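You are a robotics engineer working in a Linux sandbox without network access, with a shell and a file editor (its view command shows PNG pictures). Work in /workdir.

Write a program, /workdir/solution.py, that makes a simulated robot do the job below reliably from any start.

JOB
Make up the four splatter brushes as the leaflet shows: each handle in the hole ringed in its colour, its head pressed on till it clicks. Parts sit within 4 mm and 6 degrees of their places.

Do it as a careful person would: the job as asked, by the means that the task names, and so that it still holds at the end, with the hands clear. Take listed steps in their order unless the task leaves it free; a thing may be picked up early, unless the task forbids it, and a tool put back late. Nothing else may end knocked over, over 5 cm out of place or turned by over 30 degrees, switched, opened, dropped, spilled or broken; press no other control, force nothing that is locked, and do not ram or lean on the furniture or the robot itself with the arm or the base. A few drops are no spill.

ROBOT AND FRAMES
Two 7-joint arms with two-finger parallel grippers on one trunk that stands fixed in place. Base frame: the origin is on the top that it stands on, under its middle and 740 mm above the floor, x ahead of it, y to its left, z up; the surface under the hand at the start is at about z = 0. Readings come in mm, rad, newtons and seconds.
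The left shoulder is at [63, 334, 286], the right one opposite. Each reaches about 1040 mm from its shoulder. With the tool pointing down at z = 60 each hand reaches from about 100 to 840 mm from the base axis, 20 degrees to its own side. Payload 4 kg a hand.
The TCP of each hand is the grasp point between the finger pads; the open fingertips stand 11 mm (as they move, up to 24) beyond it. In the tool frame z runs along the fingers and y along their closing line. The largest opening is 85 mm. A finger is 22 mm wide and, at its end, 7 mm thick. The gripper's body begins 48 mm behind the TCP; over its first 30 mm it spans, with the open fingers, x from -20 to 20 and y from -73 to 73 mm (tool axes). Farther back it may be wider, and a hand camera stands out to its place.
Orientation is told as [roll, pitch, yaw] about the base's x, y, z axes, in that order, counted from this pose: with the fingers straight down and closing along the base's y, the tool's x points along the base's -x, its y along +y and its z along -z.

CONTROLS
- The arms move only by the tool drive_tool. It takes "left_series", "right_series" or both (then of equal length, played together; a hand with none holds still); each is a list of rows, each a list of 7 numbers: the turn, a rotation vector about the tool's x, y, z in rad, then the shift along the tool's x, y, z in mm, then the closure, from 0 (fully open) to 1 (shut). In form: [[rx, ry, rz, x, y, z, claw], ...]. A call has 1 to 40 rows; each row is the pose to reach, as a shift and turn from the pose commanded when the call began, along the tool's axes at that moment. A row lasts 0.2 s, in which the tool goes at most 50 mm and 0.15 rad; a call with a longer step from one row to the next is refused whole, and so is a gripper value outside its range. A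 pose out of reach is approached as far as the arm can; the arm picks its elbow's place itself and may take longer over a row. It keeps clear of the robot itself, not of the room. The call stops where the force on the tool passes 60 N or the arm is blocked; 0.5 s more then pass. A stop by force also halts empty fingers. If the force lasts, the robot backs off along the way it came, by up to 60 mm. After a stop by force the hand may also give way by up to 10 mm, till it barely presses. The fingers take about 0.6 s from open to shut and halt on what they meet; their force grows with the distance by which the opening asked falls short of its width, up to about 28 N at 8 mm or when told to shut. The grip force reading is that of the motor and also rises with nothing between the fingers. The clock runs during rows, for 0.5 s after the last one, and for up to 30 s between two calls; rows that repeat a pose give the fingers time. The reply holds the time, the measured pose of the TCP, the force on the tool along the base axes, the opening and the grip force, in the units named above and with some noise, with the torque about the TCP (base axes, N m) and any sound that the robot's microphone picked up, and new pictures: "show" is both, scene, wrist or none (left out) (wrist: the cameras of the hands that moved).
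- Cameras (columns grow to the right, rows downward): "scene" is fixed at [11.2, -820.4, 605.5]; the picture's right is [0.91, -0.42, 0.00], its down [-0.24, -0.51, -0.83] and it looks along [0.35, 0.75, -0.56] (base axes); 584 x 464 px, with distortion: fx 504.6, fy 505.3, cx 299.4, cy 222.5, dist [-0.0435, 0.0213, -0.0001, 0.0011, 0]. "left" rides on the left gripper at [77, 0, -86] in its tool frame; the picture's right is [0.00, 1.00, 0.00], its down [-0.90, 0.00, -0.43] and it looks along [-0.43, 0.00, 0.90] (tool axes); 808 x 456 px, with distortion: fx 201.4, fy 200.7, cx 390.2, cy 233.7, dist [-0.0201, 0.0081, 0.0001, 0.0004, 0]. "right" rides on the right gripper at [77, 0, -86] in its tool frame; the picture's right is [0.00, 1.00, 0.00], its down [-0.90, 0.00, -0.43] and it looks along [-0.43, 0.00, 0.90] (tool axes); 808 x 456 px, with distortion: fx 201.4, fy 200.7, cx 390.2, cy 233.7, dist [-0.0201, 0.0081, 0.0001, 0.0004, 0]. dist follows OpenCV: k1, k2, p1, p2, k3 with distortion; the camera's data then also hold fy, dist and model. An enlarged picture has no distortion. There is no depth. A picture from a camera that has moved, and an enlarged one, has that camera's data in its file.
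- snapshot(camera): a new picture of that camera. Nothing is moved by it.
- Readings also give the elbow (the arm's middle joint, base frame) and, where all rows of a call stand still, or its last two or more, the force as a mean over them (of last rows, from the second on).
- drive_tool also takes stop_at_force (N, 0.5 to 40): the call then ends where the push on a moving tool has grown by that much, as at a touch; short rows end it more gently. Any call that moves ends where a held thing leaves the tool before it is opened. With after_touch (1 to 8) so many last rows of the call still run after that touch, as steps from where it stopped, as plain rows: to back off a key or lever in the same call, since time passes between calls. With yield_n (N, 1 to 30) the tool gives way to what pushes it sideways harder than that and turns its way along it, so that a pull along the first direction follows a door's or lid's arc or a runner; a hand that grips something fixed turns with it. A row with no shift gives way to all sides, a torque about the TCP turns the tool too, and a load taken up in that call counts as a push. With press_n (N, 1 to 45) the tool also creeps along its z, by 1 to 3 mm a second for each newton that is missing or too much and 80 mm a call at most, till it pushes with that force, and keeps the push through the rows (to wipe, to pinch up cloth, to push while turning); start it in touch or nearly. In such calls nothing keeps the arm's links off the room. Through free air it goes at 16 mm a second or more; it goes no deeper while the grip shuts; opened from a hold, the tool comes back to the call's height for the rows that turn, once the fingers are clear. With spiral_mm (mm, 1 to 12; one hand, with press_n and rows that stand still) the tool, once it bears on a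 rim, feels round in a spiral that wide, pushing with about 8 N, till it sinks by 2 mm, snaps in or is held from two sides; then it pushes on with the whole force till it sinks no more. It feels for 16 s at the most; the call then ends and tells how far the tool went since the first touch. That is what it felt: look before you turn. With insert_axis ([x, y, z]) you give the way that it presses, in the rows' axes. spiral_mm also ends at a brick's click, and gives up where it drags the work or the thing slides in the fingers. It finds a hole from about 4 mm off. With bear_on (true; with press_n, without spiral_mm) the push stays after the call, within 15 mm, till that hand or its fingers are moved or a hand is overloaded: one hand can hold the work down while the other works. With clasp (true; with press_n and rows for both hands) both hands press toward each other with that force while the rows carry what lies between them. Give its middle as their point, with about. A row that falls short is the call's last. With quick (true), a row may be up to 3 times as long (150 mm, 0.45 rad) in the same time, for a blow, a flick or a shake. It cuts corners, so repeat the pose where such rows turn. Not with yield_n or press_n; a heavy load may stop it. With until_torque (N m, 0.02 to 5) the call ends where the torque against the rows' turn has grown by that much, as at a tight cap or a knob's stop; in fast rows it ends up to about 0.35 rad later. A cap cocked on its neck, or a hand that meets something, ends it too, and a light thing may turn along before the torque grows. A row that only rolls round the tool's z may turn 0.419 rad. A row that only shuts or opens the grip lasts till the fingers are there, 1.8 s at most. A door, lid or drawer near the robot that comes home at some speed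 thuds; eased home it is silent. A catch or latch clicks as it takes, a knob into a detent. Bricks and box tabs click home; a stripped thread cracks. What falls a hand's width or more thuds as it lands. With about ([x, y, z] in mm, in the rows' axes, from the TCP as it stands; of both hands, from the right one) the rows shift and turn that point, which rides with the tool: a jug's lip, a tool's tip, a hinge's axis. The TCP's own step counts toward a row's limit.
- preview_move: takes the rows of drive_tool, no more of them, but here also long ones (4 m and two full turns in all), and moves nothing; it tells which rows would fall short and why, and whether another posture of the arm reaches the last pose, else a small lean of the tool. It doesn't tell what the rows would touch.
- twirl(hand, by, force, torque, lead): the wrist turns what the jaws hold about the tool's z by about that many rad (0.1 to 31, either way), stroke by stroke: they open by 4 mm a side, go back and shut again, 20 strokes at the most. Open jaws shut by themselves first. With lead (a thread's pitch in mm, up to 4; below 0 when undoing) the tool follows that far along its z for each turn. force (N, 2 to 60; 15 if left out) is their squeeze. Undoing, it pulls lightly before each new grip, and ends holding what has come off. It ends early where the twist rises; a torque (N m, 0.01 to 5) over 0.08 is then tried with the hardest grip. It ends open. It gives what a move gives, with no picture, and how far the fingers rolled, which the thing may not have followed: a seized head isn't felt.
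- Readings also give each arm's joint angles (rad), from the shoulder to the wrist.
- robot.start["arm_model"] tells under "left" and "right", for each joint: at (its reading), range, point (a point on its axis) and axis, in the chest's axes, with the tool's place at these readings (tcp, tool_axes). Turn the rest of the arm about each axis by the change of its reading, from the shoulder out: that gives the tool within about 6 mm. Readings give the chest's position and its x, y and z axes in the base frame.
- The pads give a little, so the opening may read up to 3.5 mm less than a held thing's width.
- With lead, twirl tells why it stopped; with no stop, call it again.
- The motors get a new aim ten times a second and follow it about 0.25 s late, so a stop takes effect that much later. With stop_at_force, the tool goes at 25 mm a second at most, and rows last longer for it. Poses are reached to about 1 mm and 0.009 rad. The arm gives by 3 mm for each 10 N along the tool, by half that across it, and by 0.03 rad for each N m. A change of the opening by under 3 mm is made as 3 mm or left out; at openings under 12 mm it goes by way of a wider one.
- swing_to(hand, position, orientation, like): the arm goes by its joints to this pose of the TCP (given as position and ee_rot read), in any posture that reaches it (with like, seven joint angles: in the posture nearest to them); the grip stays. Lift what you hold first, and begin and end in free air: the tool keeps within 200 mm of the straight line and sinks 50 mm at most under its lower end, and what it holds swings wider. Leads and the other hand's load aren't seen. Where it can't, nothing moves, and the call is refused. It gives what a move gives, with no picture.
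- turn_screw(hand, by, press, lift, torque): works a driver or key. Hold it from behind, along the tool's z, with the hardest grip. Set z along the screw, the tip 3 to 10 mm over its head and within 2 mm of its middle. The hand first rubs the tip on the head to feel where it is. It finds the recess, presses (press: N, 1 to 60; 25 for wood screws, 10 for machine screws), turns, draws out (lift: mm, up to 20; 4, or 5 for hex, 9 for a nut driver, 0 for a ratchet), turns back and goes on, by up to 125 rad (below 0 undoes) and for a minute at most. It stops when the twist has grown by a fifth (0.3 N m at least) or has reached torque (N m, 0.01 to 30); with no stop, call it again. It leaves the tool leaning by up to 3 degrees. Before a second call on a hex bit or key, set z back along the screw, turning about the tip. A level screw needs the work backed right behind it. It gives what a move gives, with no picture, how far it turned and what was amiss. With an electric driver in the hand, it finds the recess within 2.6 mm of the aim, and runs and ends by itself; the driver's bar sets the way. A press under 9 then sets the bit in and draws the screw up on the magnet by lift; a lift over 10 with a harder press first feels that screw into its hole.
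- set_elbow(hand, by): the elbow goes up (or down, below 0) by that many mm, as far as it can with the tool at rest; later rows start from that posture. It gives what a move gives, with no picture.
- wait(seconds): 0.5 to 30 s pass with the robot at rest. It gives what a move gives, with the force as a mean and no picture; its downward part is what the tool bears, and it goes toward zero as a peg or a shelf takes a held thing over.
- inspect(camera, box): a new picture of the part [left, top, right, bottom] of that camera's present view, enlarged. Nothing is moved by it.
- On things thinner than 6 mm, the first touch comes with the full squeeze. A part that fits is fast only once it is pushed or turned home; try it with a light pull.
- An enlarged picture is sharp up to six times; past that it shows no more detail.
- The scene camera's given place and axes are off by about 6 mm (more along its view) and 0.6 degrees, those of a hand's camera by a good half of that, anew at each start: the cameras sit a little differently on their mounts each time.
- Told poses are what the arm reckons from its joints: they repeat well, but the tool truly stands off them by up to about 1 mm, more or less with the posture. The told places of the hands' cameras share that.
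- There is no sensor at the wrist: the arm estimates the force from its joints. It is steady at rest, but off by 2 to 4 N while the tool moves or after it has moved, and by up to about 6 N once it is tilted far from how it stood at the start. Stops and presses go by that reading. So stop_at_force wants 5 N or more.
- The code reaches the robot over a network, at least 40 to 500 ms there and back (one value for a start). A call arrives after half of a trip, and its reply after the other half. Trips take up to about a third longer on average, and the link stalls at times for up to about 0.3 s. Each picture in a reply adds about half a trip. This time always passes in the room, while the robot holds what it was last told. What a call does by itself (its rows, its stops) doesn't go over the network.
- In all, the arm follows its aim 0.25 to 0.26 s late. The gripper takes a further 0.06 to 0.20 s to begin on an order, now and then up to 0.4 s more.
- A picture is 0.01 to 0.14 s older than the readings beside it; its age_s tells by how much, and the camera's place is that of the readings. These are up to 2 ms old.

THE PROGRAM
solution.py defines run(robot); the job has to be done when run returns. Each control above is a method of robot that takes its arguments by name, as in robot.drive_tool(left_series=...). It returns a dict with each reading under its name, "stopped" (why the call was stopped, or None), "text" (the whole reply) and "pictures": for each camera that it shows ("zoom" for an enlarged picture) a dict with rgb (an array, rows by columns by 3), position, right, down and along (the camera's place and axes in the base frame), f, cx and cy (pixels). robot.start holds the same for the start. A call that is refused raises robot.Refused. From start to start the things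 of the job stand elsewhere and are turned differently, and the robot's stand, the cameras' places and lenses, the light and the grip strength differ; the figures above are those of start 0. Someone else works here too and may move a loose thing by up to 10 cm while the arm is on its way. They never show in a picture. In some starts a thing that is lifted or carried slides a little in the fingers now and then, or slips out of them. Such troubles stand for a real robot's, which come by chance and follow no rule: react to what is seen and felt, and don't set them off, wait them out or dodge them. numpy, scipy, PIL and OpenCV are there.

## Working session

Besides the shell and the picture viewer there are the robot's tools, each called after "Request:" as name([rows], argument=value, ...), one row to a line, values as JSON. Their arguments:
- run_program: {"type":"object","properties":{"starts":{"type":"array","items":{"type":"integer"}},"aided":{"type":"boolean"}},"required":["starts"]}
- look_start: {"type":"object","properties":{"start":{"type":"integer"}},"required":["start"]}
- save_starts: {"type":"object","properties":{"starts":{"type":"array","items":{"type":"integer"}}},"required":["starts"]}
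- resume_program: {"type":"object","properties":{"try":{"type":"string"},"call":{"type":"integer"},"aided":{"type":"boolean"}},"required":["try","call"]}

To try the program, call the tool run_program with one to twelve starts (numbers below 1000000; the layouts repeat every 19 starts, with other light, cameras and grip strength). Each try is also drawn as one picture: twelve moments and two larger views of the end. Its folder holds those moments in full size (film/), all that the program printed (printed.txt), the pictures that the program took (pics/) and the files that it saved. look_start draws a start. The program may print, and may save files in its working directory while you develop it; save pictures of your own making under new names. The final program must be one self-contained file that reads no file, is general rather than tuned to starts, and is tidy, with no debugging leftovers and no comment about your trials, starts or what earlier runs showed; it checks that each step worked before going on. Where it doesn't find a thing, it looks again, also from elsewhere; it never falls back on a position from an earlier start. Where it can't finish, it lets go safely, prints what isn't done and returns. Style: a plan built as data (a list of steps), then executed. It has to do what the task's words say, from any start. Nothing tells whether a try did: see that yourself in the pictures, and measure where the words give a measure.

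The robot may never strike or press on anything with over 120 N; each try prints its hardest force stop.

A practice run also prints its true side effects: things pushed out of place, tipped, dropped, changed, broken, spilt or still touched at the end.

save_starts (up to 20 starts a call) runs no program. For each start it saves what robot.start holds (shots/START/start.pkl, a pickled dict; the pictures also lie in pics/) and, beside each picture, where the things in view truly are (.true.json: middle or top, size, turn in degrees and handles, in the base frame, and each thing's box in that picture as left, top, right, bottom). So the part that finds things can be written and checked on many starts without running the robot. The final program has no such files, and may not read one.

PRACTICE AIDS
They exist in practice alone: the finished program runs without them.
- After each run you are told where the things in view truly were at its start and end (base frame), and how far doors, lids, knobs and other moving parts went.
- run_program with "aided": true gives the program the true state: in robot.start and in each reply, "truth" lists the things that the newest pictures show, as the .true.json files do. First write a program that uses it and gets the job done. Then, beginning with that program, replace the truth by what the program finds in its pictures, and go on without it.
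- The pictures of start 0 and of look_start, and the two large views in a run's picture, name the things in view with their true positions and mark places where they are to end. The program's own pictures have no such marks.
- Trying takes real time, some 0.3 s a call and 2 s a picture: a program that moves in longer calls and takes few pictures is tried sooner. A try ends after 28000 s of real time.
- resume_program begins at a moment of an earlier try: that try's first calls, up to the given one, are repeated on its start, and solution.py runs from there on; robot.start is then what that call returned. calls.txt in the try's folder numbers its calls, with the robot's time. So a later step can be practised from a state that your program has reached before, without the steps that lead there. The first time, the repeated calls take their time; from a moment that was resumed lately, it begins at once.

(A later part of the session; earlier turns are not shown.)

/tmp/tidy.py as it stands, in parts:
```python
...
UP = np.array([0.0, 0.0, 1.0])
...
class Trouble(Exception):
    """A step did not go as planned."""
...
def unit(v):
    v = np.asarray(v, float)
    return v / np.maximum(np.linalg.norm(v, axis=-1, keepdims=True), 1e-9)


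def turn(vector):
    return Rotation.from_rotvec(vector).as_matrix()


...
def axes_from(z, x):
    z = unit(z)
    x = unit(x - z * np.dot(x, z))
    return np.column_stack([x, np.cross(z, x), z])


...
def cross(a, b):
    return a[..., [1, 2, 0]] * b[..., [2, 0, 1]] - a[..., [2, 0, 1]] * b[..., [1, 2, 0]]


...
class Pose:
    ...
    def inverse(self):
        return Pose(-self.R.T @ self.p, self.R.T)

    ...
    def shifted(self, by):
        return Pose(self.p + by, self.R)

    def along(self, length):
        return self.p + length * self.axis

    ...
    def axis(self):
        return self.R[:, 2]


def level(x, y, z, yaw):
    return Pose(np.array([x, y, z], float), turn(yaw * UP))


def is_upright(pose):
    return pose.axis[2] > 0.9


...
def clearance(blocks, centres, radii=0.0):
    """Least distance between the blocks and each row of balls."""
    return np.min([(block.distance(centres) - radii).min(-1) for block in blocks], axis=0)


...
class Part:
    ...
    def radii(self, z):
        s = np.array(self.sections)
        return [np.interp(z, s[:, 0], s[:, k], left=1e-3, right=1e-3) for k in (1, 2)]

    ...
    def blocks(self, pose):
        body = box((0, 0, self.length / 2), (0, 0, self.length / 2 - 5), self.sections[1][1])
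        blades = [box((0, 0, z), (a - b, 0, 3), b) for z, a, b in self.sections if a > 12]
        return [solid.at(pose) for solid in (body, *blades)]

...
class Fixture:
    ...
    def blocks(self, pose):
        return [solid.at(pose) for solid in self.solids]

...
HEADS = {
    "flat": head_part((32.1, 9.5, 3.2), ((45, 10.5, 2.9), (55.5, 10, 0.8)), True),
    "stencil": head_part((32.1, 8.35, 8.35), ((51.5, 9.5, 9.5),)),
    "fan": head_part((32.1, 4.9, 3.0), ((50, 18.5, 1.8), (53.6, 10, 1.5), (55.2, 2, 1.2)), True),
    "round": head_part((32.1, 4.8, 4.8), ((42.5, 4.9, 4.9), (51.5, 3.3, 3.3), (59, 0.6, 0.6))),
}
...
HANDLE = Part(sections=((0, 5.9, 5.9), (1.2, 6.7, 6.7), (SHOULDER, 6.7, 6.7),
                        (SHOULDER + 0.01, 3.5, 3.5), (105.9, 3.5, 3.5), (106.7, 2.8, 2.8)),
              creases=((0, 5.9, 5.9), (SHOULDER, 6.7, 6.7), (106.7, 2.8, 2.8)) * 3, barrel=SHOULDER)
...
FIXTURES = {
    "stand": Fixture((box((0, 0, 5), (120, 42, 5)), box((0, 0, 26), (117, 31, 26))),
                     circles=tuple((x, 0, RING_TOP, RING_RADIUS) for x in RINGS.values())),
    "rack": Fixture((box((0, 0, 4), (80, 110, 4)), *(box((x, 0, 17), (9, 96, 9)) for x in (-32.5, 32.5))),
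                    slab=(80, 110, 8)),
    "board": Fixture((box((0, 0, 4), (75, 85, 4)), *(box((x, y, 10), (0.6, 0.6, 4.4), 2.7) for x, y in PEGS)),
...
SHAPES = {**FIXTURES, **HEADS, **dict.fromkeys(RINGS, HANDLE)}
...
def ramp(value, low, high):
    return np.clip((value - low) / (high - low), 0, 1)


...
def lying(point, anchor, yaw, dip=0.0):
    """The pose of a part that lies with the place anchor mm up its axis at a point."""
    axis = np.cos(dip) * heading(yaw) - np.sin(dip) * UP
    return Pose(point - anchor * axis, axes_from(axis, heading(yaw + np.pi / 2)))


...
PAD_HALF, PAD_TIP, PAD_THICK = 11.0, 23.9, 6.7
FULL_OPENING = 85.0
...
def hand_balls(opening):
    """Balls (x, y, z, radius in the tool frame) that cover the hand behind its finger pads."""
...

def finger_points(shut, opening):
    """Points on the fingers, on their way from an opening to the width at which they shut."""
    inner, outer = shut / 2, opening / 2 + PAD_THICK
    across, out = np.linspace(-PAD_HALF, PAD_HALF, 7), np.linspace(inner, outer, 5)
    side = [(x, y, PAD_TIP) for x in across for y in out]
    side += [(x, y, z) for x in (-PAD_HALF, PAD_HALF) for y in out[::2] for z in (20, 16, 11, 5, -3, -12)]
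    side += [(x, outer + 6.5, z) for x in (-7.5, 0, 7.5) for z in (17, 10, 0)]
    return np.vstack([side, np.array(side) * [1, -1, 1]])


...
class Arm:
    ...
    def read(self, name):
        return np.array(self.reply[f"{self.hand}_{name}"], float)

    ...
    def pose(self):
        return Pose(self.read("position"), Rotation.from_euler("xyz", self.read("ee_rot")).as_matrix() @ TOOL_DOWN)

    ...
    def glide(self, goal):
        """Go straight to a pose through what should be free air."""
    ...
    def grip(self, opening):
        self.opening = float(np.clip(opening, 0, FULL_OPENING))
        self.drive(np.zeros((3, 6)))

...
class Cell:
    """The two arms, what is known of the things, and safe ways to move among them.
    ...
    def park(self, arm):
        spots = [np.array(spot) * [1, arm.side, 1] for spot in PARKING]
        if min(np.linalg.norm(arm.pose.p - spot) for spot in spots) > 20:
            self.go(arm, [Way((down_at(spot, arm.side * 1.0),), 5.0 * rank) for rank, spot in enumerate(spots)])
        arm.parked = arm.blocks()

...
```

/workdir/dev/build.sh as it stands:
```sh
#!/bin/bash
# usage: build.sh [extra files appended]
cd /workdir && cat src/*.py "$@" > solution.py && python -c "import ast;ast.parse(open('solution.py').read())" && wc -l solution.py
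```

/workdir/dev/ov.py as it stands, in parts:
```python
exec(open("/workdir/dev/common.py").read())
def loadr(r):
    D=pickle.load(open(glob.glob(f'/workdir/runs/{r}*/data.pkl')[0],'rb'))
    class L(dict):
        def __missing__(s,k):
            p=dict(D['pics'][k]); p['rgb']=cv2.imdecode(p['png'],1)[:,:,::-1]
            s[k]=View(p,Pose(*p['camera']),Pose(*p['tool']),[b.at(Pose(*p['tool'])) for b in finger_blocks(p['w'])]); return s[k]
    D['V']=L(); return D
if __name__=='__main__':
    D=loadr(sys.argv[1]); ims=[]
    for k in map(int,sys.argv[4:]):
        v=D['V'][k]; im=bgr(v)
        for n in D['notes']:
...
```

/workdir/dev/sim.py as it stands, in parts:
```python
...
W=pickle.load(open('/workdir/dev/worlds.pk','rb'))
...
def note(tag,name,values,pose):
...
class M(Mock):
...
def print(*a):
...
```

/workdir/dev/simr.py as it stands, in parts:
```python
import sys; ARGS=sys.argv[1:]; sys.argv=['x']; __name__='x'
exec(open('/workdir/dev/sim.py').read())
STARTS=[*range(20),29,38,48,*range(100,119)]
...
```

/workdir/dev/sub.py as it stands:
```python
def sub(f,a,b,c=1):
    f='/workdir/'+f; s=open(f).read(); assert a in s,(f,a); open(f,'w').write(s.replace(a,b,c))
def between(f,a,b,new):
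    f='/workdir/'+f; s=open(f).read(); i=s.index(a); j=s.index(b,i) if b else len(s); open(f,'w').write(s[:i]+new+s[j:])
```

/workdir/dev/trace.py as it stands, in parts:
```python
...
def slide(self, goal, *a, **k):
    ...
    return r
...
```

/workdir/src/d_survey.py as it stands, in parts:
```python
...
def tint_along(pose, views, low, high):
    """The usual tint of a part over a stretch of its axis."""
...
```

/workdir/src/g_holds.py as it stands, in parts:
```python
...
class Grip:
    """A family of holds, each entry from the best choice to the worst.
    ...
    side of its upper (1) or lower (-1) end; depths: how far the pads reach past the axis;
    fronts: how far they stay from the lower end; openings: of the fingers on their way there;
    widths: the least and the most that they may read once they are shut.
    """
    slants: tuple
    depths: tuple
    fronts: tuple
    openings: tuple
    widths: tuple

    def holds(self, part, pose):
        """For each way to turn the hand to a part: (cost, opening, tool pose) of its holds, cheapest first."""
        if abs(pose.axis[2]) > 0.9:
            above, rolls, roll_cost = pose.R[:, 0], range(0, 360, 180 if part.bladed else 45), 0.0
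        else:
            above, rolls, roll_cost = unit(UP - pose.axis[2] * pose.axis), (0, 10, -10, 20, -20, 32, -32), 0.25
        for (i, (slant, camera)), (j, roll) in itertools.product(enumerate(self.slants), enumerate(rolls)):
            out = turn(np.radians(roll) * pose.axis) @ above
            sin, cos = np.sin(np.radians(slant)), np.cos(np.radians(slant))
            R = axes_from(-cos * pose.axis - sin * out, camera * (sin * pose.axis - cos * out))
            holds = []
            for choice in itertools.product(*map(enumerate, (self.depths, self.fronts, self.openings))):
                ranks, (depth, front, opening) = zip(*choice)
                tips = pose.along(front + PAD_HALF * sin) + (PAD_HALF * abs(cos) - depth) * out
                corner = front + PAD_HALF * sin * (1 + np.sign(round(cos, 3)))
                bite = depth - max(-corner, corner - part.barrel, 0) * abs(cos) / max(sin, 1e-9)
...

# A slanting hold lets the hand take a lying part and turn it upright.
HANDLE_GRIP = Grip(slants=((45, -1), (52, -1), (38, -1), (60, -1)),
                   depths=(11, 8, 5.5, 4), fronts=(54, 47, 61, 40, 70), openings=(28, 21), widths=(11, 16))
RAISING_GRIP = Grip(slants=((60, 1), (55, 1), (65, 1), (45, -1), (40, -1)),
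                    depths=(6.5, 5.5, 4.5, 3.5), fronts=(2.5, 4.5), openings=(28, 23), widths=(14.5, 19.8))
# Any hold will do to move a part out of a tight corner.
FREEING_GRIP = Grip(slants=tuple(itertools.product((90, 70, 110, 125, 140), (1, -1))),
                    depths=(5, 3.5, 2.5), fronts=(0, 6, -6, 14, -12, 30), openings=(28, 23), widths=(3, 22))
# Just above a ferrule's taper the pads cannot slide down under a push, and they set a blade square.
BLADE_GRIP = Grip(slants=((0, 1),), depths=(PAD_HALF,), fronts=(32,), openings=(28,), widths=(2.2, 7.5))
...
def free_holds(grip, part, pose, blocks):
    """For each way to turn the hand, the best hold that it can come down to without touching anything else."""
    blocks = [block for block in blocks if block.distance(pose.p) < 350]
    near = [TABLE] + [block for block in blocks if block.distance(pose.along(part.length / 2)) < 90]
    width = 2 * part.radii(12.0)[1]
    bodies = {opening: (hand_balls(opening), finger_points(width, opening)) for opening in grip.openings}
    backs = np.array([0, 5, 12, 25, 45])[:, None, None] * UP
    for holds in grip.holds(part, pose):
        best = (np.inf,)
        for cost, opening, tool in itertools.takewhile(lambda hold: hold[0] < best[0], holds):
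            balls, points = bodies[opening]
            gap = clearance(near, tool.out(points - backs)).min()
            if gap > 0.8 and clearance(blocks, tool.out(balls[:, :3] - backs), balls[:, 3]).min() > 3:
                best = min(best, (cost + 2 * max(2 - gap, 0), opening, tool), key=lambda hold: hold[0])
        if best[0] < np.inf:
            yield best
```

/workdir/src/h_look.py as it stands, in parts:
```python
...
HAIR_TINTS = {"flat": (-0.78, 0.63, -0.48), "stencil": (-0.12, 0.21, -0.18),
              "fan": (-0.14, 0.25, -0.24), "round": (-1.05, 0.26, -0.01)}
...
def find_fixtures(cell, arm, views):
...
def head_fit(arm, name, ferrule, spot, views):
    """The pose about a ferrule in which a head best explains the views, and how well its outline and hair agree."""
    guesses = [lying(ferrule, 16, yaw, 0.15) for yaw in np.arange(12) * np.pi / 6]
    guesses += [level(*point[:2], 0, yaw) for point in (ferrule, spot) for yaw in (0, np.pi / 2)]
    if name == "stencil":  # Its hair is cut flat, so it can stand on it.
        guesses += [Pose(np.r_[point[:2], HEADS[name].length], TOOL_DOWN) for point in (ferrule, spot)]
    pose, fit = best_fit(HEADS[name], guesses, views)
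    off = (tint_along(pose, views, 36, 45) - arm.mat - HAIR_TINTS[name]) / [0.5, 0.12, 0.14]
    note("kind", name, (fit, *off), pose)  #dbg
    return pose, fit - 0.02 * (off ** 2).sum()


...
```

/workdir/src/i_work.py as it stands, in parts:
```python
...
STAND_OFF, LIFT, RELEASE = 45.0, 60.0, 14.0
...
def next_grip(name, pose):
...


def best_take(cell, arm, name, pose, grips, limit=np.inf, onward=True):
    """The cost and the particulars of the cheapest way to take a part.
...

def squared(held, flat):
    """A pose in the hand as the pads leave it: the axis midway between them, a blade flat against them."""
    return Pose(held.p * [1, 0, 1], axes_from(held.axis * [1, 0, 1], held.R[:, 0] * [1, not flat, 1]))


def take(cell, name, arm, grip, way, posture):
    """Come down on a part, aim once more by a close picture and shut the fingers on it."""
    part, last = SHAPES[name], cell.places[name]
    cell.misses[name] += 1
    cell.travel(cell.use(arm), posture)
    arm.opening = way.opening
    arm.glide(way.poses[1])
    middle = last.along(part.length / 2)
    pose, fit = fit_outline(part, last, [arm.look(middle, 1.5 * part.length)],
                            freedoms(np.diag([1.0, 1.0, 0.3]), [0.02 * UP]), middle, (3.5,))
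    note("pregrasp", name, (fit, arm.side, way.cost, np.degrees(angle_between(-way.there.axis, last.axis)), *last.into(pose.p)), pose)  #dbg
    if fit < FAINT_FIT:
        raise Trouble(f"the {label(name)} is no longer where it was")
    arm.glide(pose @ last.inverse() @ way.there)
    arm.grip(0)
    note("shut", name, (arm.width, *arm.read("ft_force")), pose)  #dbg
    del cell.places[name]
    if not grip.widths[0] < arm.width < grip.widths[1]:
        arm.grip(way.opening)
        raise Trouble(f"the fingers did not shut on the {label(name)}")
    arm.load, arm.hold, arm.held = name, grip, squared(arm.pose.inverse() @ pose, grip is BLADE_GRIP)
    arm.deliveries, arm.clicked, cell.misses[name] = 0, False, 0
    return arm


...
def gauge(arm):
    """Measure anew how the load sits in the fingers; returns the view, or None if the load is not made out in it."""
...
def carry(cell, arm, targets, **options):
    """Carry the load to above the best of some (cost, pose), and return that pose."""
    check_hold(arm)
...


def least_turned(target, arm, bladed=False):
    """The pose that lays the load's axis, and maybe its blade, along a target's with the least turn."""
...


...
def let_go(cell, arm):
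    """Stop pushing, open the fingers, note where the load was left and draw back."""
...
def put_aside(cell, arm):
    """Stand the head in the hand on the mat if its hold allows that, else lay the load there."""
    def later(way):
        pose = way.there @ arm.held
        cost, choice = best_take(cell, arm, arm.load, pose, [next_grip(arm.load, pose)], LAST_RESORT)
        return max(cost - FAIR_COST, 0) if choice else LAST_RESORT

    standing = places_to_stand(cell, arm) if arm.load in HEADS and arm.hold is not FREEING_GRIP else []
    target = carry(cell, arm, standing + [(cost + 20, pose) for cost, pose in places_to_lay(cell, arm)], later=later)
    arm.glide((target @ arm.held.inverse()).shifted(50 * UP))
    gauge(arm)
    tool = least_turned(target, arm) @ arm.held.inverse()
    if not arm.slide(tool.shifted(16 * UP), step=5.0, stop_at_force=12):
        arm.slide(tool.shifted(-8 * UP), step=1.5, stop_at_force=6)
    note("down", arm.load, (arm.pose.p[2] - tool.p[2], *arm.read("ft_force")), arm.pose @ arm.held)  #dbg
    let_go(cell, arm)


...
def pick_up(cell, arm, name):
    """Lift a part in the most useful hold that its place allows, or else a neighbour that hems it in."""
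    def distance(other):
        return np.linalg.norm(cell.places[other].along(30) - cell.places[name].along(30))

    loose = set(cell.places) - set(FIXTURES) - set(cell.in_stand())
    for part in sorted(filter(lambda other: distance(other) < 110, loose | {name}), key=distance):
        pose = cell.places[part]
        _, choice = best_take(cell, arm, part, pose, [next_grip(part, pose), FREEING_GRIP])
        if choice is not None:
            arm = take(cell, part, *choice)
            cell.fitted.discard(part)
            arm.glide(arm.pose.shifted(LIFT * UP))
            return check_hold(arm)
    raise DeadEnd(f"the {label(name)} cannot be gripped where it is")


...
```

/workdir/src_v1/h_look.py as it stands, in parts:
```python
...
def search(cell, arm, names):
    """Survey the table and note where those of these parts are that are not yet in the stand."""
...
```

```bash
cd /workdir && python - <<'E'
import glob,re,numpy as np
rows=[]
for f in sorted(glob.glob('/workdir/runs/0[45]*/log.txt')):
    for l in open(f):
        m=re.search(r'\] spot (\w+) \[(.*?)\] at \[(.*?)\] tilt (\S+) yaw \S+ err \[(.*?)\] true tilt (\d+)',l)
        if m:
            s=sorted(map(float,m.group(2).split())); err=np.abs(list(map(float,m.group(5).split()))).max()
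            rows.append((s[-1],float(m.group(4)),err,m.group(1),f.split('/')[-2],m.group(3),s[-2] if len(s)>1 else 0))
for lab,c in (('standing',lambda r:r[1]<8),('inverted',lambda r:r[1]>172),('lying',lambda r:8<=r[1]<=172)):
    R=[r for r in rows if c(r)]
    T=sorted(r[0] for r in R if r[2]<5); F=sorted((r for r in R if r[2]>=5),reverse=True)
    print(lab,'true',len(T),T[:22]); print('  false',len(F))
    for r in F[:12]: print('     ',r)
U=[]
for f in sorted(glob.glob('/workdir/runs/05[2-7]*/log.txt')):
    for l in open(f):
        m=re.search(r'\] upright (\w+) (\S+) at \[(.*?)\] tilt (\S+) yaw \S+ err \[(.*?)\] true tilt (\d+)',l)
        if m: U.append((m.group(1),float(m.group(3).split()[2])<50,float(m.group(2)),np.abs(list(map(float,m.group(5).split()))).max()))
for n in ('flat','stencil','fan','round','red','blue','black','yellow'):
    for low in (True,False):
        v=[u[2] for u in U if u[0]==n and u[1]==low and u[3]<5]
        if v: print(n,'mat' if low else 'stand',len(v),np.percentile(v,[0,10,50,100]),'false',[u[2] for u in U if u[0]==n and u[1]==low and u[3]>=5])
E
```

```text
standing true 37 [0.09, 0.11, 0.11, 0.11, 0.11, 0.12, 0.13, 0.13, 0.13, 0.13, 0.13, 0.13, 0.14, 0.14, 0.14, 0.14, 0.14, 0.14, 0.14, 0.14, 0.16, 0.16]
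  false 16
      (0.14, 0.0, np.float64(341.8), 'fan', '055_start311', '387.2  20.8  32.1', 0.12)
      (0.14, 0.0, np.float64(210.2), 'stencil', '055_start311', '383.5  33.2  20.2', -0.83)
      (0.13, 0.9, np.float64(494.7), 'fan', '044_start118', '410.4  14.7  25.1', 0.11)
      (0.11, 0.0, np.float64(203.5), 'stencil', '055_start311', '372.4  26.5  28.5', -0.03)
      (0.11, 0.0, np.float64(191.4), 'stencil', '055_start311', '396.8  14.4  21.8', -0.38)
      (0.11, 0.0, np.float64(184.2), 'stencil', '055_start311', '335.2   7.2  23.4', 0.07)
      (0.1, 5.4, np.float64(239.6), 'stencil', '052_start303', ' 484.6 -278.7   31.6', -0.02)
      (0.09, 2.0, np.float64(262.8), 'fan', '052_start306', '243.4  89.8  24.6', 0.06)
      (0.07, 0.0, np.float64(182.4), 'fan', '055_start311', ' 410.3 -139.6   27.9', 0.04)
      (0.06, 3.3, np.float64(516.5), 'stencil', '052_start306', ' 594.8 -618.5   27.4', -0.0)
      (0.02, 0.0, np.float64(239.8), 'stencil', '057_start322', ' 484.8 -301.    26.2', -0.01)
      (0.01, 0.0, np.float64(197.4), 'round', '057_start319', ' 519.4 -186.8   29. ', 0)
inverted true 4 [0.24, 0.25, 0.27, 0.27]
  false 1
      (0.13, 180.0, np.float64(234.5), 'stencil', '057_start320', '400.5 -48.5  28.3', 0.07)
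lying true 386 [0.23, 0.24, 0.24, 0.24, 0.25, 0.25, 0.26, 0.27, 0.27, 0.27, 0.27, 0.27, 0.27, 0.27, 0.27, 0.27, 0.28, 0.28, 0.28, 0.28, 0.28, 0.28]
  false 151
      (0.22, 103.1, np.float64(336.9), 'fan', '055_start311', '285.9  15.9  11.4', 0.21)
      (0.22, 102.6, np.float64(337.0), 'fan', '055_start311', '290.3  16.    9.4', 0.16)
      (0.22, 95.2, np.float64(404.5), 'fan', '055_start311', '553.8  83.5   6.8', 0.22)
      (0.21, 103.0, np.float64(338.5), 'fan', '055_start311', '357.3  17.5  16.8', 0.19)
      (0.21, 93.2, np.float64(207.9), 'stencil', '055_start311', '247.8  30.9  23.5', 0.01)
      (0.2, 103.4, np.float64(339.8), 'fan', '055_start311', '355.6  18.8  10.3', 0.19)
      (0.2, 98.5, np.float64(344.8), 'fan', '055_start311', '252.   23.8  38.1', 0.19)
      (0.2, 95.8, np.float64(255.6), 'stencil', '055_start311', '552.3  78.6   9.6', 0.16)
      (0.2, 91.8, np.float64(254.4), 'stencil', '055_start311', '551.4  77.4   3.7', 0.19)
      (0.19, 95.2, np.float64(350.4), 'stencil', '057_start320', '569.2  67.4   3.8', 0.16)
      (0.19, 95.0, np.float64(204.9), 'stencil', '055_start311', '249.4  27.9  38.4', 0.14)
      (0.19, 94.1, np.float64(346.6), 'fan', '055_start311', '250.7  25.6  35.1', 0.07)
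flat mat 29 [0.21 0.25 0.28 0.34] false []
flat stand 46 [0.23  0.255 0.29  0.35 ] false [0.09, 0.1, 0.09]
stencil mat 31 [0.23 0.24 0.29 0.37] false []
stencil stand 46 [0.21 0.24 0.27 0.36] false [0.1, 0.11, 0.11, 0.14, 0.14, 0.11, 0.13]
fan mat 24 [0.22 0.24 0.28 0.34] false []
fan stand 45 [0.24 0.26 0.3  0.39] false []
round mat 21 [0.23 0.25 0.29 0.39] false [0.09]
round stand 22 [0.21  0.231 0.305 0.4  ] false []
red stand 24 [0.24 0.26 0.29 0.32] false []
blue stand 28 [0.25 0.27 0.29 0.31] false []
black stand 24 [0.25  0.263 0.285 0.31 ] false []
yellow stand 24 [0.22  0.246 0.29  0.34 ] false []
```

```bash
cd /workdir && export OMP_NUM_THREADS=1 && cat > /tmp/k.py <<'E'
exec(open('/workdir/dev/ov.py').read().split("if __name__")[0])
for r in ('057_start320','057_start317','057_start318','057_start315','056_start311'):
    D=loadr(r)
    for n in D['notes']:
        if n['tag']=='kind':
            P=Pose(*n['pose']); t=D['pics'][n['pic']]['truth'].get(n['name'])
            if t and abs(P.axis[2])>.95 and np.abs(P.along(SHAPES[n['name']].length/2)-t['centre']).max()<5: print(r,n['pic'],n['name'],np.array(n['values']),P.p)
E
python /tmp/k.py; python dev/ov.py 057_start320 3 500 84 85 86 259 260 261
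```

```text
057_start320 86 flat [ 0.23 -0.5  -0.8   1.2 ] [ 493.46 -217.83    0.12]
057_start320 118 flat [ 0.24 -0.39 -0.81  1.07] [ 493.7  -217.56   -0.02]
057_start320 139 flat [ 0.23 -0.58 -1.01  1.16] [ 493.2  -218.15    2.21]
057_start320 178 flat [ 0.24 -0.5  -1.2   1.51] [ 493.63 -217.86   -0.83]
057_start320 201 flat [ 0.24  0.04 -1.03  1.39] [ 493.58 -218.04   -0.38]
057_start320 219 flat [ 0.25 -0.34 -0.89  1.44] [ 493.76 -217.56   -0.05]
057_start320 258 flat [ 0.24 -0.43 -0.82  1.12] [ 493.74 -218.05    0.63]
057_start320 321 round [ 0.26 -0.5  -0.08 -0.7 ] [ 521.74 -482.34    0.11]
057_start317 121 fan [ 0.26 -1.38 -0.31 -0.07] [ 482.19 -418.46   -0.16]
057_start318 99 stencil [ 0.29 -0.5   0.34 -0.23] [ 475.83 -491.76   -0.06]
057_start315 80 flat [ 0.3  -0.6  -0.91  1.1 ] [ 465.5  -530.35   -0.23]
056_start311 49 stencil [ 0.39 -0.15 -1.94  1.45] [ 465.35 -511.14   52.49]
056_start311 52 stencil [ 0.37 -0.16 -1.94  1.43] [ 465.07 -511.1    52.4 ]
```

View /workdir/view/m.png

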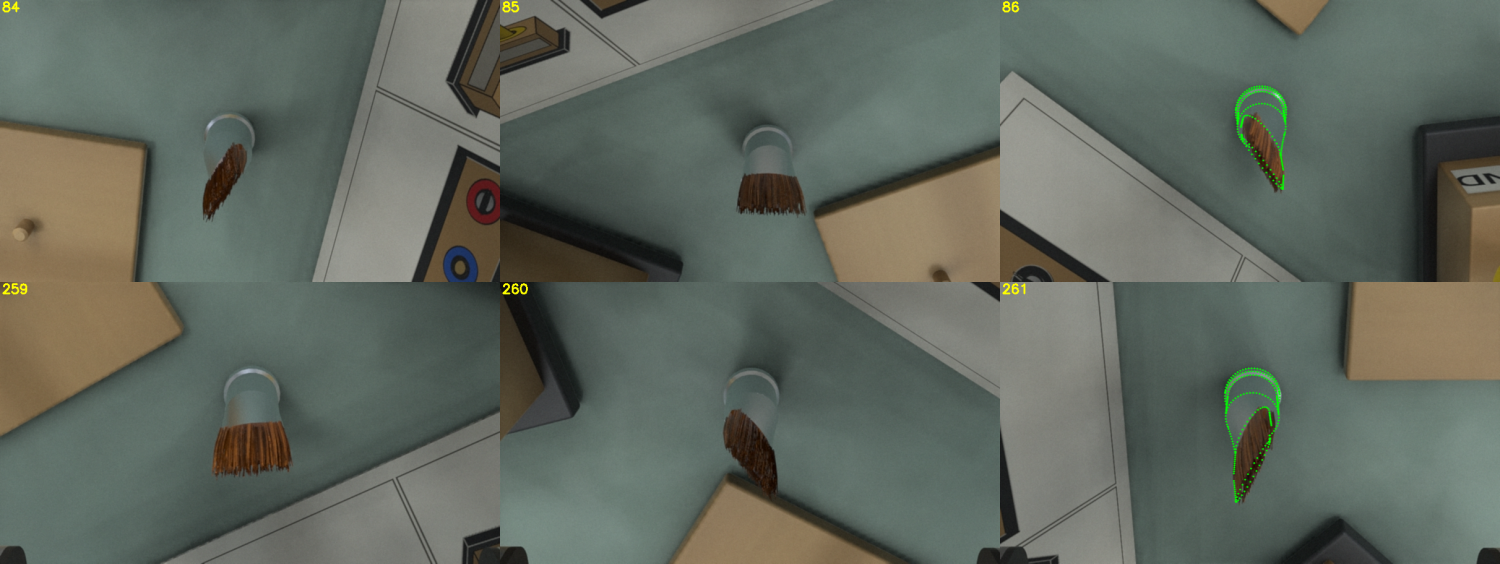

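```bash
cd /workdir && export OMP_NUM_THREADS=1 && cat > /tmp/k.py <<'E'
exec(open('/workdir/dev/ov.py').read().split("if __name__")[0])
for r in ('057_start320','057_start317','057_start318','057_start315','056_start311'):
    D=loadr(r)
    for n in D['notes']:
        if n['tag'] in('kind','upright') and n['name'] in HEADS:
            P=Pose(*n['pose']); t=D['pics'][n['pic']]['truth'].get(n['name'])
            if t and abs(P.axis[2])>.95 and P.p[2]<60 and np.abs(P.along(SHAPES[n['name']].length/2)-t['centre']).max()<5:
                vs=[D['V'][n['pic']-k] for k in range(3)]; mat=D['pics'][n['pic']]['mat']
                print(r,n['pic'],n['name'],*[round(0.02*(((tint_along(P,vs,*s)-mat-HAIR_TINTS[n['name']])/[.5,.12,.14])**2).sum(),3) for s in ((36,45),(40,49),(44,51),(47,52))]); D['V'].clear()
    print('lying')
    for n in D['notes']:
        if n['tag'] in('spot',):
            P=Pose(*n['pose']); t=D['pics'][n['pic']]['truth'].get(n['name'])
            if t and abs(P.axis[2])<.95 and np.abs(P.along(SHAPES[n['name']].length/2)-t['centre']).max()<5:
                vs=[D['V'][n['pic']-k] for k in range(3)]; mat=D['pics'][n['pic']]['mat']
                if n['pic']<90: print('    ',r,n['pic'],n['name'],*[round(0.02*(((tint_along(P,vs,*s)-mat-HAIR_TINTS[n['name']])/[.5,.12,.14])**2).sum(),3) for s in ((36,45),(40,49),(44,51),(47,52))]); D['V'].clear()
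E
python /tmp/k.py
```

```text
057_start320 73 flat 0.033 0.023 0.016 0.018
057_start320 86 flat 0.047 0.048 0.039 0.029
057_start320 118 flat 0.039 0.019 0.027 0.047
057_start320 139 flat 0.054 0.036 0.017 0.012
057_start320 178 flat 0.08 0.048 0.035 0.026
057_start320 201 flat 0.06 0.007 0.004 0.007
057_start320 219 flat 0.06 0.018 0.016 0.024
057_start320 258 flat 0.042 0.018 0.023 0.037
057_start320 261 flat 0.07 0.013 0.006 0.008
057_start320 275 stencil 0.004 0.003 0.003 0.003
057_start320 299 fan 0.03 0.032 0.038 0.042
057_start320 321 round 0.015 0.016 0.016 0.017
057_start320 324 round 0.015 0.016 0.015 0.015
lying
     057_start320 59 fan 0.002 0.008 0.013 0.019
     057_start320 62 flat 0.0 0.0 0.0 0.001
     057_start320 65 stencil 0.003 0.001 0.001 0.001
     057_start320 68 flat 0.0 0.0 0.001 0.002
     057_start320 80 round 0.009 0.012 0.021 0.022
057_start317 73 flat 0.007 0.005 0.006 0.006
057_start317 97 stencil 0.009 0.01 0.01 0.01
057_start317 111 fan 0.042 0.058 0.053 0.038
057_start317 121 fan 0.04 0.055 0.048 0.039
057_start317 124 fan 0.047 0.053 0.049 0.064
057_start317 138 round 0.007 0.007 0.011 0.013
lying
     057_start317 56 round 0.005 0.007 0.01 0.012
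     057_start317 59 stencil 0.0 0.0 0.002 0.015
     057_start317 62 fan 0.001 0.003 0.007 0.014
     057_start317 65 flat 0.0 0.003 0.003 0.001
     057_start317 68 flat 0.003 0.005 0.004 0.006
     057_start317 82 stencil 0.0 0.001 0.002 0.003
     057_start317 89 stencil 0.001 0.002 0.002 0.01
057_start318 78 flat 0.01 0.007 0.007 0.006
057_start318 92 stencil 0.013 0.014 0.016 0.017
057_start318 99 stencil 0.008 0.006 0.005 0.005
057_start318 102 stencil 0.009 0.007 0.007 0.007
057_start318 116 fan 0.03 0.029 0.028 0.043
057_start318 130 round 0.021 0.023 0.022 0.018
lying
     057_start318 56 stencil 0.0 0.0 0.0 0.0
     057_start318 59 round 0.007 0.01 0.009 0.009
     057_start318 62 fan 0.003 0.006 0.009 0.011
     057_start318 65 flat 0.085 0.075 0.065 0.061
     057_start318 68 flat 0.075 0.069 0.065 0.064
     057_start318 73 flat 0.028 0.031 0.033 0.034
     057_start318 87 stencil 0.0 0.001 0.002 0.002
057_start315 73 flat 0.008 0.006 0.007 0.007
057_start315 80 flat 0.048 0.031 0.028 0.027
057_start315 83 flat 0.014 0.014 0.024 0.033
057_start315 97 stencil 0.001 0.001 0.001 0.001
057_start315 112 stencil 0.01 0.011 0.013 0.013
057_start315 138 fan 0.022 0.022 0.019 0.02
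057_start315 152 round 0.022 0.027 0.027 0.027
lying
     057_start315 56 fan 0.0 0.001 0.003 0.008
     057_start315 59 flat 0.013 0.011 0.013 0.007
     057_start315 62 round 0.003 0.004 0.006 0.008
     057_start315 65 stencil 0.032 0.032 0.031 0.025
     057_start315 68 flat 0.014 0.006 0.009 0.011
056_start311 49 stencil 0.118 0.116 0.116 0.109
056_start311 52 stencil 0.116 0.117 0.116 0.115
056_start311 62 stencil 0.018 0.01 0.012 0.013
lying
     056_start311 29 fan 0.001 0.001 0.001 0.002
     056_start311 32 stencil 0.0 0.001 0.001 0.001
     056_start311 35 round 0.027 0.046 0.05 0.046
     056_start311 38 flat 0.064 0.05 0.05 0.057
     056_start311 41 stencil 0.002 0.001 0.001 0.0
     056_start311 57 stencil 0.002 0.003 0.003 0.004
```

```bash
cd /workdir && rm -rf old/src_v3 && cp -r src old/src_v3 && python - <<'E'
exec(open('/workdir/dev/sub.py').read())
sub('src/h_look.py','''    off = (tint_along(pose, views, 36, 45) - arm.mat - HAIR_TINTS[name]) / [0.5, 0.12, 0.14]
    note("kind", name, (fit, *off), pose)  #dbg
    return pose, fit - 0.02 * (off ** 2).sum()
''','''    # A standing ferrule mirrors the mat, so less of its outline shows, and the roots of its hair are hidden.
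    gain, stretch = (1.25, (41, 50)) if is_upright(pose) else (1.0, (36, 45))
    off = (tint_along(pose, views, *stretch) - arm.mat - HAIR_TINTS[name]) / [0.5, 0.12, 0.14]
    note("kind", name, (fit, *off), pose)  #dbg
    return pose, gain * fit - 0.02 * (off ** 2).sum()
''')
sub('src/e_arm.py','''def finger_points(shut, opening):''','''def drawn_back(opening):
    """How far short of PAD_TIP the fingertips are at a wide opening."""
    return 12.9 * ramp(opening, 28, FULL_OPENING) ** 1.5


def finger_points(shut, opening):''')
sub('src/e_arm.py','''    return np.vstack([side, np.array(side) * [1, -1, 1]])
''','''    side = np.array(side)
    side[:, 2] -= drawn_back(np.clip(2 * (side[:, 1] - PAD_THICK), shut, opening))
    return np.vstack([side, side * [1, -1, 1]])
''')
sub('src/g_holds.py','''    widths: tuple

    def holds''','''    widths: tuple

    def span(self, part):
        return 2 * part.radii(12.0)[1]

    def settled(self, held):
        """A pose in the hand as the pads leave it: the axis midway between them, a blade flat against them."""
        return Pose(held.p * [1, 0, 1], axes_from(held.axis * [1, 0, 1], held.R[:, 0] * [1, self is not BLADE_GRIP, 1]))

    def holds''')
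sub('src/g_holds.py','''

# A slanting hold lets''','''

class EndGrip(Grip):
    """Holds with a pad on each end of a lying head: slants lean the hand round it, fronts shift the hand across it."""

    def span(self, part):
        return part.length

    def settled(self, held):
        return held

    def holds(self, part, pose):
        if part is HANDLE or abs(pose.axis[2]) > 0.6:
            return
        middle, tip = pose.along(part.length / 2), PAD_TIP - drawn_back(part.length)
        for i, (slant, camera) in enumerate(self.slants):
            out = turn(np.radians(slant) * pose.axis) @ unit(UP - pose.axis[2] * pose.axis)
            R = axes_from(-out, camera * cross(pose.axis, out))
            yield sorted(((0.2 * i + 0.8 * j + 0.3 * k, opening, Pose(middle + (tip - depth) * out + front * R[:, 0], R))
                          for j, depth in enumerate(self.depths) for k, front in enumerate(self.fronts)
                          for opening in self.openings), key=lambda hold: hold[0])


# A slanting hold lets''')
sub('src/g_holds.py','''# Any hold will do to move a part out of a tight corner.
FREEING_GRIP = Grip(slants=tuple(itertools.product((90, 70, 110, 125, 140), (1, -1))),
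                    depths=(5, 3.5, 2.5), fronts=(0, 6, -6, 14, -12, 30), openings=(28, 23), widths=(3, 22))
''','''# Any hold will do to move a part out of a tight corner, even one by its ends where no finger fits behind it.
FREEING_GRIPS = (Grip(slants=tuple(itertools.product((90, 70, 110, 125, 140), (1, -1))),
                      depths=(5, 3.5, 2.5), fronts=(0, 6, -6, 14, -12, 30), openings=(28, 23), widths=(3, 22)),
                 EndGrip(slants=tuple(itertools.product((0, 12, -12, 25, -25, 38, -38), (1, -1))),
                         depths=(6, 4.5, 3, 2), fronts=(0, 3, -3, 6, -6, 8, -8), openings=(70,), widths=(46, 61)))
''')
sub('src/g_holds.py','''    width = 2 * part.radii(12.0)[1]
    bodies = {opening: (hand_balls(opening), finger_points(width, opening)) for opening in grip.openings}
''','''    bodies = {opening: (hand_balls(opening), finger_points(grip.span(part), opening)) for opening in grip.openings}
''')
sub('src/i_work.py','''def squared(held, flat):
    """A pose in the hand as the pads leave it: the axis midway between them, a blade flat against them."""
    return Pose(held.p * [1, 0, 1], axes_from(held.axis * [1, 0, 1], held.R[:, 0] * [1, not flat, 1]))


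''','')
sub('src/i_work.py','squared(arm.pose.inverse() @ pose, grip is BLADE_GRIP)','grip.settled(arm.pose.inverse() @ pose)')
sub('src/i_work.py','arm.hold is not FREEING_GRIP else []','arm.hold not in FREEING_GRIPS else []')
sub('src/i_work.py','[next_grip(part, pose), FREEING_GRIP])','[next_grip(part, pose), *FREEING_GRIPS])')
E
grep -n "FREEING_GRIP\b" src/*.py; bash dev/final.sh /tmp/tidy.py
cat > dev/t50.py <<'E'
import sys; sys.argv=['x']; __name__='x'
exec(open('/workdir/dev/sim.py').read())
import builtins
# heads lying against the leaflet or the stand, at several headings
for i,fx in itertools.product((0,5),('leaflet','stand')):
  for name,z,dip in (('fan',9.3,.04),('fan',9.3,.11),('stencil',9.3,0),('round',9.3,.14),('flat',9.3,.1)):
    res=[]
    for ang in (0,20,45,90,135,160,180,225,270,315):
        WORLD.clear(); WORLD.update({n:Pose(*p) for n,p in W[i].items() if n in FIXTURES}); m=M(i); m.i=i; STATE['edge']=-600
        cell=Cell(m); find_fixtures(cell,cell.arms['left'],0); [cell.park(a) for a in cell.arms.values()]
        F=WORLD[fx]
        if fx=='leaflet': base,outd=F.out([0,-120,0]),-F.R[:,0]
        else:
            s=-np.sign(F.R[0,1]); base,outd=F.out([20,s*31,0]),s*F.R[:,1]
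        yaw=np.arctan2(outd[1],outd[0])+np.pi/2+np.radians(ang)
        for d in np.arange(-5,60,.5):
            P=lying(base+d*outd+z*UP,2,yaw,dip); zz=np.linspace(0,SHAPES[name].length,30); a,b=SHAPES[name].radii(zz)
            pts=np.vstack([P.out(np.c_[a*np.cos(t),b*np.sin(t),zz]) for t in np.arange(0,6.3,.3)])
            if clearance(SHAPES[fx].blocks(F),pts)>(-3 if fx=='leaflet' else 0): break
        cell.places[name]=P
        c,ch=best_take(cell,cell.arms['right'],name,P,[next_grip(name,P),*FREEING_GRIPS])
        res.append('%d:%s'%(ang,'--' if ch is None else ('R' if ch[1] is RAISING_GRIP else 'FE'[FREEING_GRIPS.index(ch[1])])+'%.0f'%c))
    builtins.print(i,fx,name,dip,' '.join(res),flush=True)
E
OMP_NUM_THREADS=1 timeout 560 python dev/t50.py
```

```text
undefined set()
1836 lines; over 120: 1 max 121
0 leaflet fan 0.04 0:E15 20:F9 45:F7 90:F8 135:F7 160:F9 180:E15 225:R6 270:R1 315:R7
0 leaflet fan 0.11 0:F14 20:F8 45:F8 90:F8 135:F7 160:F9 180:F15 225:R6 270:R4 315:R12
0 leaflet stencil 0 0:E17 20:F10 45:F7 90:F8 135:F7 160:F10 180:E17 225:R5 270:R1 315:R7
0 leaflet round 0.14 0:-- 20:F11 45:F8 90:F9 135:F8 160:F12 180:-- 225:R5 270:R4 315:F14
0 leaflet flat 0.1 0:E19 20:F9 45:F8 90:F8 135:F7 160:F9 180:E19 225:R6 270:R3 315:R11
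0 stand fan 0.04 0:F15 20:F9 45:F8 90:R4 135:F8 160:F10 180:E15 225:R4 270:R2 315:R6
0 stand fan 0.11 0:F15 20:F9 45:F9 90:F7 135:F8 160:F10 180:F17 225:R4 270:R3 315:R7
0 stand stencil 0 0:E15 20:F10 45:F8 90:R1 135:F8 160:F11 180:E15 225:R3 270:R2 315:R6
0 stand round 0.14 0:-- 20:F12 45:F9 90:F8 135:F9 160:F15 180:-- 225:R4 270:R3 315:R8
0 stand flat 0.1 0:E19 20:F10 45:F8 90:F7 135:F8 160:F11 180:E18 225:R4 270:R3 315:R7
5 leaflet fan 0.04 0:E15 20:F9 45:F8 90:F8 135:F8 160:F9 180:E15 225:R7 270:R4 315:F10
5 leaflet fan 0.11 0:F15 20:F9 45:F8 90:F8 135:F8 160:F9 180:F15 225:R7 270:R6 315:F13
5 leaflet stencil 0 0:E17 20:F10 45:F8 90:F8 135:F8 160:F11 180:E17 225:R6 270:R4 315:F10
5 leaflet round 0.14 0:-- 20:F12 45:F8 90:F8 135:F9 160:F12 180:-- 225:R7 270:R6 315:F14
5 leaflet flat 0.1 0:E19 20:F10 45:F8 90:F8 135:F8 160:F10 180:E19 225:R7 270:R5 315:F12
5 stand fan 0.04 0:E15 20:F10 45:F8 90:R5 135:F8 160:F10 180:E15 225:R4 270:R2 315:R5
5 stand fan 0.11 0:F15 20:F10 45:F8 90:F8 135:F9 160:F10 180:F15 225:R6 270:F9 315:F12
5 stand stencil 0 0:E15 20:F10 45:F8 90:R3 135:F8 160:F11 180:E15 225:R4 270:R2 315:R4
5 stand round 0.14 0:-- 20:F12 45:F9 90:F9 135:F9 160:F12 180:-- 225:R6 270:F9 315:F13
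5 stand flat 0.1 0:E18 20:F10 45:F8 90:F8 135:F9 160:F10 180:E18 225:R5 270:F9 315:R8
```

```bash
cd /workdir && cat dev/res.py; sed -n 385,400p runs/057_start319/calls.txt | cut -c1-200; awk 'length>120' /tmp/tidy.py
```

```text
"""Final truth of aided runs against the stand, from data.pkl."""
import sys, glob, pickle, numpy as np
for r in sys.argv[1:]:
    d=glob.glob('/workdir/runs/%03d_*'%int(r))[0]; D=pickle.load(open(d+'/data.pkl','rb')); T=D['pics'][-1]['truth']
    s=T['stand']; out=[]
    for h,c in (("flat","red"),("stencil","blue"),("fan","black"),("round","yellow")):
        out.append("%s z%.0f/%.0f t%d%s"%(h,T[h]['centre'][2],T[c]['centre'][2],T[h]['tilt']," y%+d"%((T[h]['yaw']-s['yaw']+90)%180-90) if h in('flat','fan') else ""))
    print(d.split('/')[-1],"; ".join(out))
385 1127.3 s drive_tool
386 1127.6 s inspect
387 1130.4 s drive_tool
388 1131.4 s drive_tool
389 1133.2 s drive_tool
390 1136.4 s drive_tool
391 1143.0 s swing_to
392 1146.9 s swing_to
393 1149.5 s drive_tool
394 1151.3 s drive_tool
395 1153.3 s drive_tool
396 1154.7 s drive_tool
397 1157.2 s swing_to
398 1159.6 s swing_to
399 1163.3 s swing_to
400 1167.0 s swing_to
            yield sorted(((0.2 * i + 0.8 * j + 0.3 * k, opening, Pose(middle + (tip - depth) * out + front * R[:, 0], R))
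```

```bash
cd /workdir && python - <<'E'
exec(open('/workdir/dev/sub.py').read())
sub('src/g_holds.py','''            yield sorted(((0.2 * i + 0.8 * j + 0.3 * k, opening, Pose(middle + (tip - depth) * out + front * R[:, 0], R))
                          for j, depth in enumerate(self.depths) for k, front in enumerate(self.fronts)
                          for opening in self.openings), key=lambda hold: hold[0])
''','''            holds = [(0.2 * i + 0.8 * j + 0.3 * k, opening, Pose(middle + (tip - depth) * out + front * R[:, 0], R))
                     for j, depth in enumerate(self.depths) for k, front in enumerate(self.fronts)
                     for opening in self.openings]
            yield sorted(holds, key=lambda hold: hold[0])
''')
E
cat > dev/faults5.py <<'E'

FAULT = {}
_pick_up = pick_up
def pick_up(cell, arm, name):
    if name in HEADS and name not in FAULT:
        g = FREEING_GRIPS[1]
        _, choice = best_take(cell, arm, name, cell.places[name], [g])
        if choice is None:
            print("Trouble FAULT no end grip", name); FAULT[name] = 1
            return _pick_up(cell, arm, name)
        FAULT[name] = 1
        arm = take(cell, name, *choice)
        arm.glide(arm.pose.shifted(LIFT * UP))
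        t = SPY.T["leaflet"]; L = level(*t["centre"][:2], 0, np.radians(t["yaw"] + 90)) @ level(-96.5, 0, 0, 0)
        rolled = Pose(np.zeros(3), axes_from(UP, arm.held.R.T @ [0.01, 0, -1])).inverse()
        T = []
        for y in (-150, -90, -30, 40, 120):
            for s in (1, -1):
                axis = s * L.R[:, 1]
                T.append((0, Pose(L.out([-9 - 7 * (name == "fan"), y, 9.3]) - 27 * axis, axes_from(axis, UP - 0.25 * L.R[:, 0])) @ rolled))
        target = carry(cell, arm, T)
        arm.glide((target @ arm.held.inverse()).shifted(40 * UP)); gauge(arm)
        tool = least_turned(target, arm) @ arm.held.inverse()
        arm.slide(tool.shifted(10 * UP), step=5.0, stop_at_force=10); arm.slide(tool.shifted(-2 * UP), step=1.5, stop_at_force=6)
        let_go(cell, arm); del cell.places[name]
        raise Trouble("FAULT %s laid at the leaflet" % name)
    return _pick_up(cell, arm, name)
E
bash dev/build.sh dev/trace.py dev/faults5.py
```

```text
1946 solution.py
```

Request:
run_program(starts=[319,327,328], aided=true)

```text
start 319: the program ran to its end; ended at 1832 s after 633 calls; force stops 0; side effects: none; picture: runs/058_start319/film.png
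truly, at the start (base frame, mm): brush stand middle [292.0, 42.0, 26.0], turned -146.0 degrees; red brush handle middle [411.0, 301.0, 25.0], turned 173.0 degrees; blue brush handle middle [307.0, 314.0, 25.0], turned 173.0 degrees; black brush handle middle [462.0, 294.0, 25.0], turned 173.0 degrees; yellow brush handle middle [359.0, 308.0, 25.0], turned 173.0 degrees; flat brush head middle [471.0, -171.0, 7.0], turned 58.0 degrees; stencil brush head middle [381.0, -278.0, 17.0], turned -38.0 degrees; fan brush head middle [280.0, -296.0, 11.0], turned -128.0 degrees; round brush head middle [322.0, -264.0, 15.0], turned -109.0 degrees; brush leaflet middle [618.0, -52.0, 133.0], turned -87.0 degrees; brush head board middle [381.0, -299.0, 9.0], turned -80.0 degrees; handle board middle [384.0, 304.0, 13.0], turned -97.0 degrees
truly, at the end (base frame, mm): brush stand middle [292.0, 42.0, 26.0], turned -146.0 degrees; red brush handle middle [366.0, 92.0, 74.0], turned -134.0 degrees; blue brush handle middle [317.0, 59.0, 74.0], turned 29.0 degrees; black brush handle middle [266.0, 26.0, 74.0], turned 26.0 degrees; yellow brush handle middle [217.0, -9.0, 74.0], turned 70.0 degrees; flat brush head middle [366.0, 92.0, 143.0], turned -146.0 degrees; stencil brush head middle [317.0, 59.0, 141.0], turned -75.0 degrees; fan brush head middle [266.0, 26.0, 143.0], turned -146.0 degrees; round brush head middle [217.0, -9.0, 145.0], turned -129.0 degrees; pink silk middle [113.0, 759.0, 17.0], its own corners [[138.0, 821.0, 0.0], [152.0, 691.0, 0.0], [43.0, 659.0, 0.0], [46.0, 872.0, 2.0]], 43% lying open
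[223] Trouble FAULT no end grip flat
[333] Trouble while trying to press the stencil head onto the blue handle: FAULT stencil laid at the leaflet
[441] Trouble FAULT no end grip fan
[513] Trouble FAULT no end grip round
[522]    STOPPED 522 swing_to stopped (right hand): the held thing left the tool; the commanded pose is now the measured one
[522] Trouble while trying to press the round head onto the yellow handle: the swing was stopped: stopped (right hand): the held thing left the tool; the commanded pose is now the measured one
[633] All four brushes are made up.
[633] END 633 calls 162 pics 1832.1 s; cpu 153

start 327: the program ran to its end; ended at 2008 s after 685 calls; force stops 0; side effects: none; picture: runs/058_start327/film.png
truly, at the start (base frame, mm): brush stand middle [387.0, 33.0, 26.0], turned 39.0 degrees; red brush handle middle [385.0, 299.0, 25.0], turned 168.0 degrees; blue brush handle middle [284.0, 321.0, 25.0], turned 168.0 degrees; black brush handle middle [436.0, 287.0, 25.0], turned 168.0 degrees; yellow brush handle middle [334.0, 310.0, 25.0], turned 168.0 degrees; flat brush head middle [311.0, -186.0, 15.0], turned 10.0 degrees; stencil brush head middle [427.0, -162.0, 14.0], turned 73.0 degrees; fan brush head middle [440.0, -311.0, 15.0], turned -139.0 degrees; round brush head middle [383.0, -204.0, 15.0], turned 113.0 degrees; handle board middle [359.0, 304.0, 13.0], turned -102.0 degrees; brush leaflet middle [640.0, 27.0, 133.0], turned -89.0 degrees; brush head board middle [377.0, -243.0, 9.0], turned -101.0 degrees
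truly, at the end (base frame, mm): brush stand middle [387.0, 33.0, 26.0], turned 39.0 degrees; red brush handle middle [317.0, -23.0, 74.0], turned -99.0 degrees; blue brush handle middle [364.0, 14.0, 74.0], turned 103.0 degrees; black brush handle middle [410.0, 52.0, 74.0], turned -126.0 degrees; yellow brush handle middle [457.0, 89.0, 74.0], turned -101.0 degrees; flat brush head middle [317.0, -24.0, 143.0], turned -141.0 degrees; stencil brush head middle [364.0, 14.0, 141.0], turned 107.0 degrees; fan brush head middle [410.0, 52.0, 143.0], turned -142.0 degrees; round brush head middle [457.0, 89.0, 145.0], turned 169.0 degrees; pink silk middle [113.0, 759.0, 17.0], its own corners [[138.0, 821.0, 0.0], [152.0, 691.0, 0.0], [43.0, 659.0, 0.0], [46.0, 872.0, 2.0]], 43% lying open
[234] Trouble FAULT no end grip flat
[311] Trouble while trying to press the stencil head onto the blue handle: FAULT stencil laid at the leaflet
[342] Trouble while trying to press the stencil head onto the blue handle: the stencil head is no longer where it was
[374] Trouble while trying to press the stencil head onto the blue handle: the fingers did not shut on the stencil head
[459] Trouble FAULT no end grip fan
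[468]    STOPPED 468 drive_tool stopped in row 5 (right hand): the held thing left the tool; the commanded pose is now the measured one
[468] Trouble while trying to press the fan head onto the black handle: the right hand was stopped: stopped in row 5 (right hand): the held thing left the tool; the commanded pose is now the measured one
[501]    STOPPED 501 swing_to stopped (right hand): the held thing left the tool; the commanded pose is now the measured one
[501] Trouble while trying to press the fan head onto the black handle: the swing was stopped: stopped (right hand): the held thing left the tool; the commanded pose is now the measured one
[605] Trouble FAULT no end grip round
[685] All four brushes are made up.
[685] END 685 calls 185 pics 2007.4 s; cpu 181

start 328: the program ran to its end; ended at 1036 s after 347 calls; force stops 0; side effects: none; picture: runs/058_start328/film.png
truly, at the start (base frame, mm): brush stand middle [227.0, 22.0, 26.0], turned 26.0 degrees; red brush handle middle [386.0, 246.0, 25.0], turned 162.0 degrees; blue brush handle middle [287.0, 277.0, 25.0], turned 162.0 degrees; black brush handle middle [436.0, 230.0, 25.0], turned 162.0 degrees; yellow brush handle middle [337.0, 261.0, 25.0], turned 162.0 degrees; flat brush head middle [297.0, -403.0, 14.0], turned -32.0 degrees; stencil brush head middle [319.0, -272.0, 17.0], turned 119.0 degrees; fan brush head middle [425.0, -330.0, 13.0], turned 41.0 degrees; round brush head middle [248.0, -293.0, 12.0], turned -122.0 degrees; brush leaflet middle [575.0, -103.0, 133.0], turned -88.0 degrees; handle board middle [361.0, 253.0, 13.0], turned -108.0 degrees; brush head board middle [337.0, -344.0, 9.0], turned -93.0 degrees
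truly, at the end (base frame, mm): brush stand middle [227.0, 22.0, 26.0], turned 26.0 degrees; red brush handle middle [146.0, -17.0, 74.0], turned 154.0 degrees; blue brush handle middle [200.0, 9.0, 74.0], turned -161.0 degrees; black brush handle middle [254.0, 35.0, 74.0], turned 178.0 degrees; yellow brush handle middle [309.0, 61.0, 74.0], turned -139.0 degrees; flat brush head middle [470.0, -136.0, 7.0], turned -176.0 degrees; stencil brush head middle [319.0, -272.0, 17.0], turned 119.0 degrees; fan brush head middle [425.0, -330.0, 13.0], turned 41.0 degrees; round brush head middle [248.0, -293.0, 12.0], turned -122.0 degrees
[239] Trouble while trying to press the flat head onto the red handle: FAULT flat laid at the leaflet
[264] Trouble while trying to press the flat head onto the red handle: the flat head cannot be gripped where it is
[283] Trouble while trying to press the flat head onto the red handle: the flat head cannot be gripped where it is
[300] Trouble while trying to press the flat head onto the red handle: the flat head cannot be gripped where it is
[321] Trouble while trying to press the flat head onto the red handle: the flat head cannot be gripped where it is
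[340] Trouble while trying to press the flat head onto the red handle: the flat head cannot be gripped where it is
[347] Not done: press the flat head onto the red handle
[347] Not done: press the stencil head onto the blue handle
[347] Not done: press the fan head onto the black handle
[347] Not done: press the round head onto the yellow handle
[347] Not done: check the flat brush once more
[347] Not done: check the stencil brush once more
[347] Not done: check the fan brush once more
[347] END 347 calls 103 pics 1036.1 s; cpu 158
```

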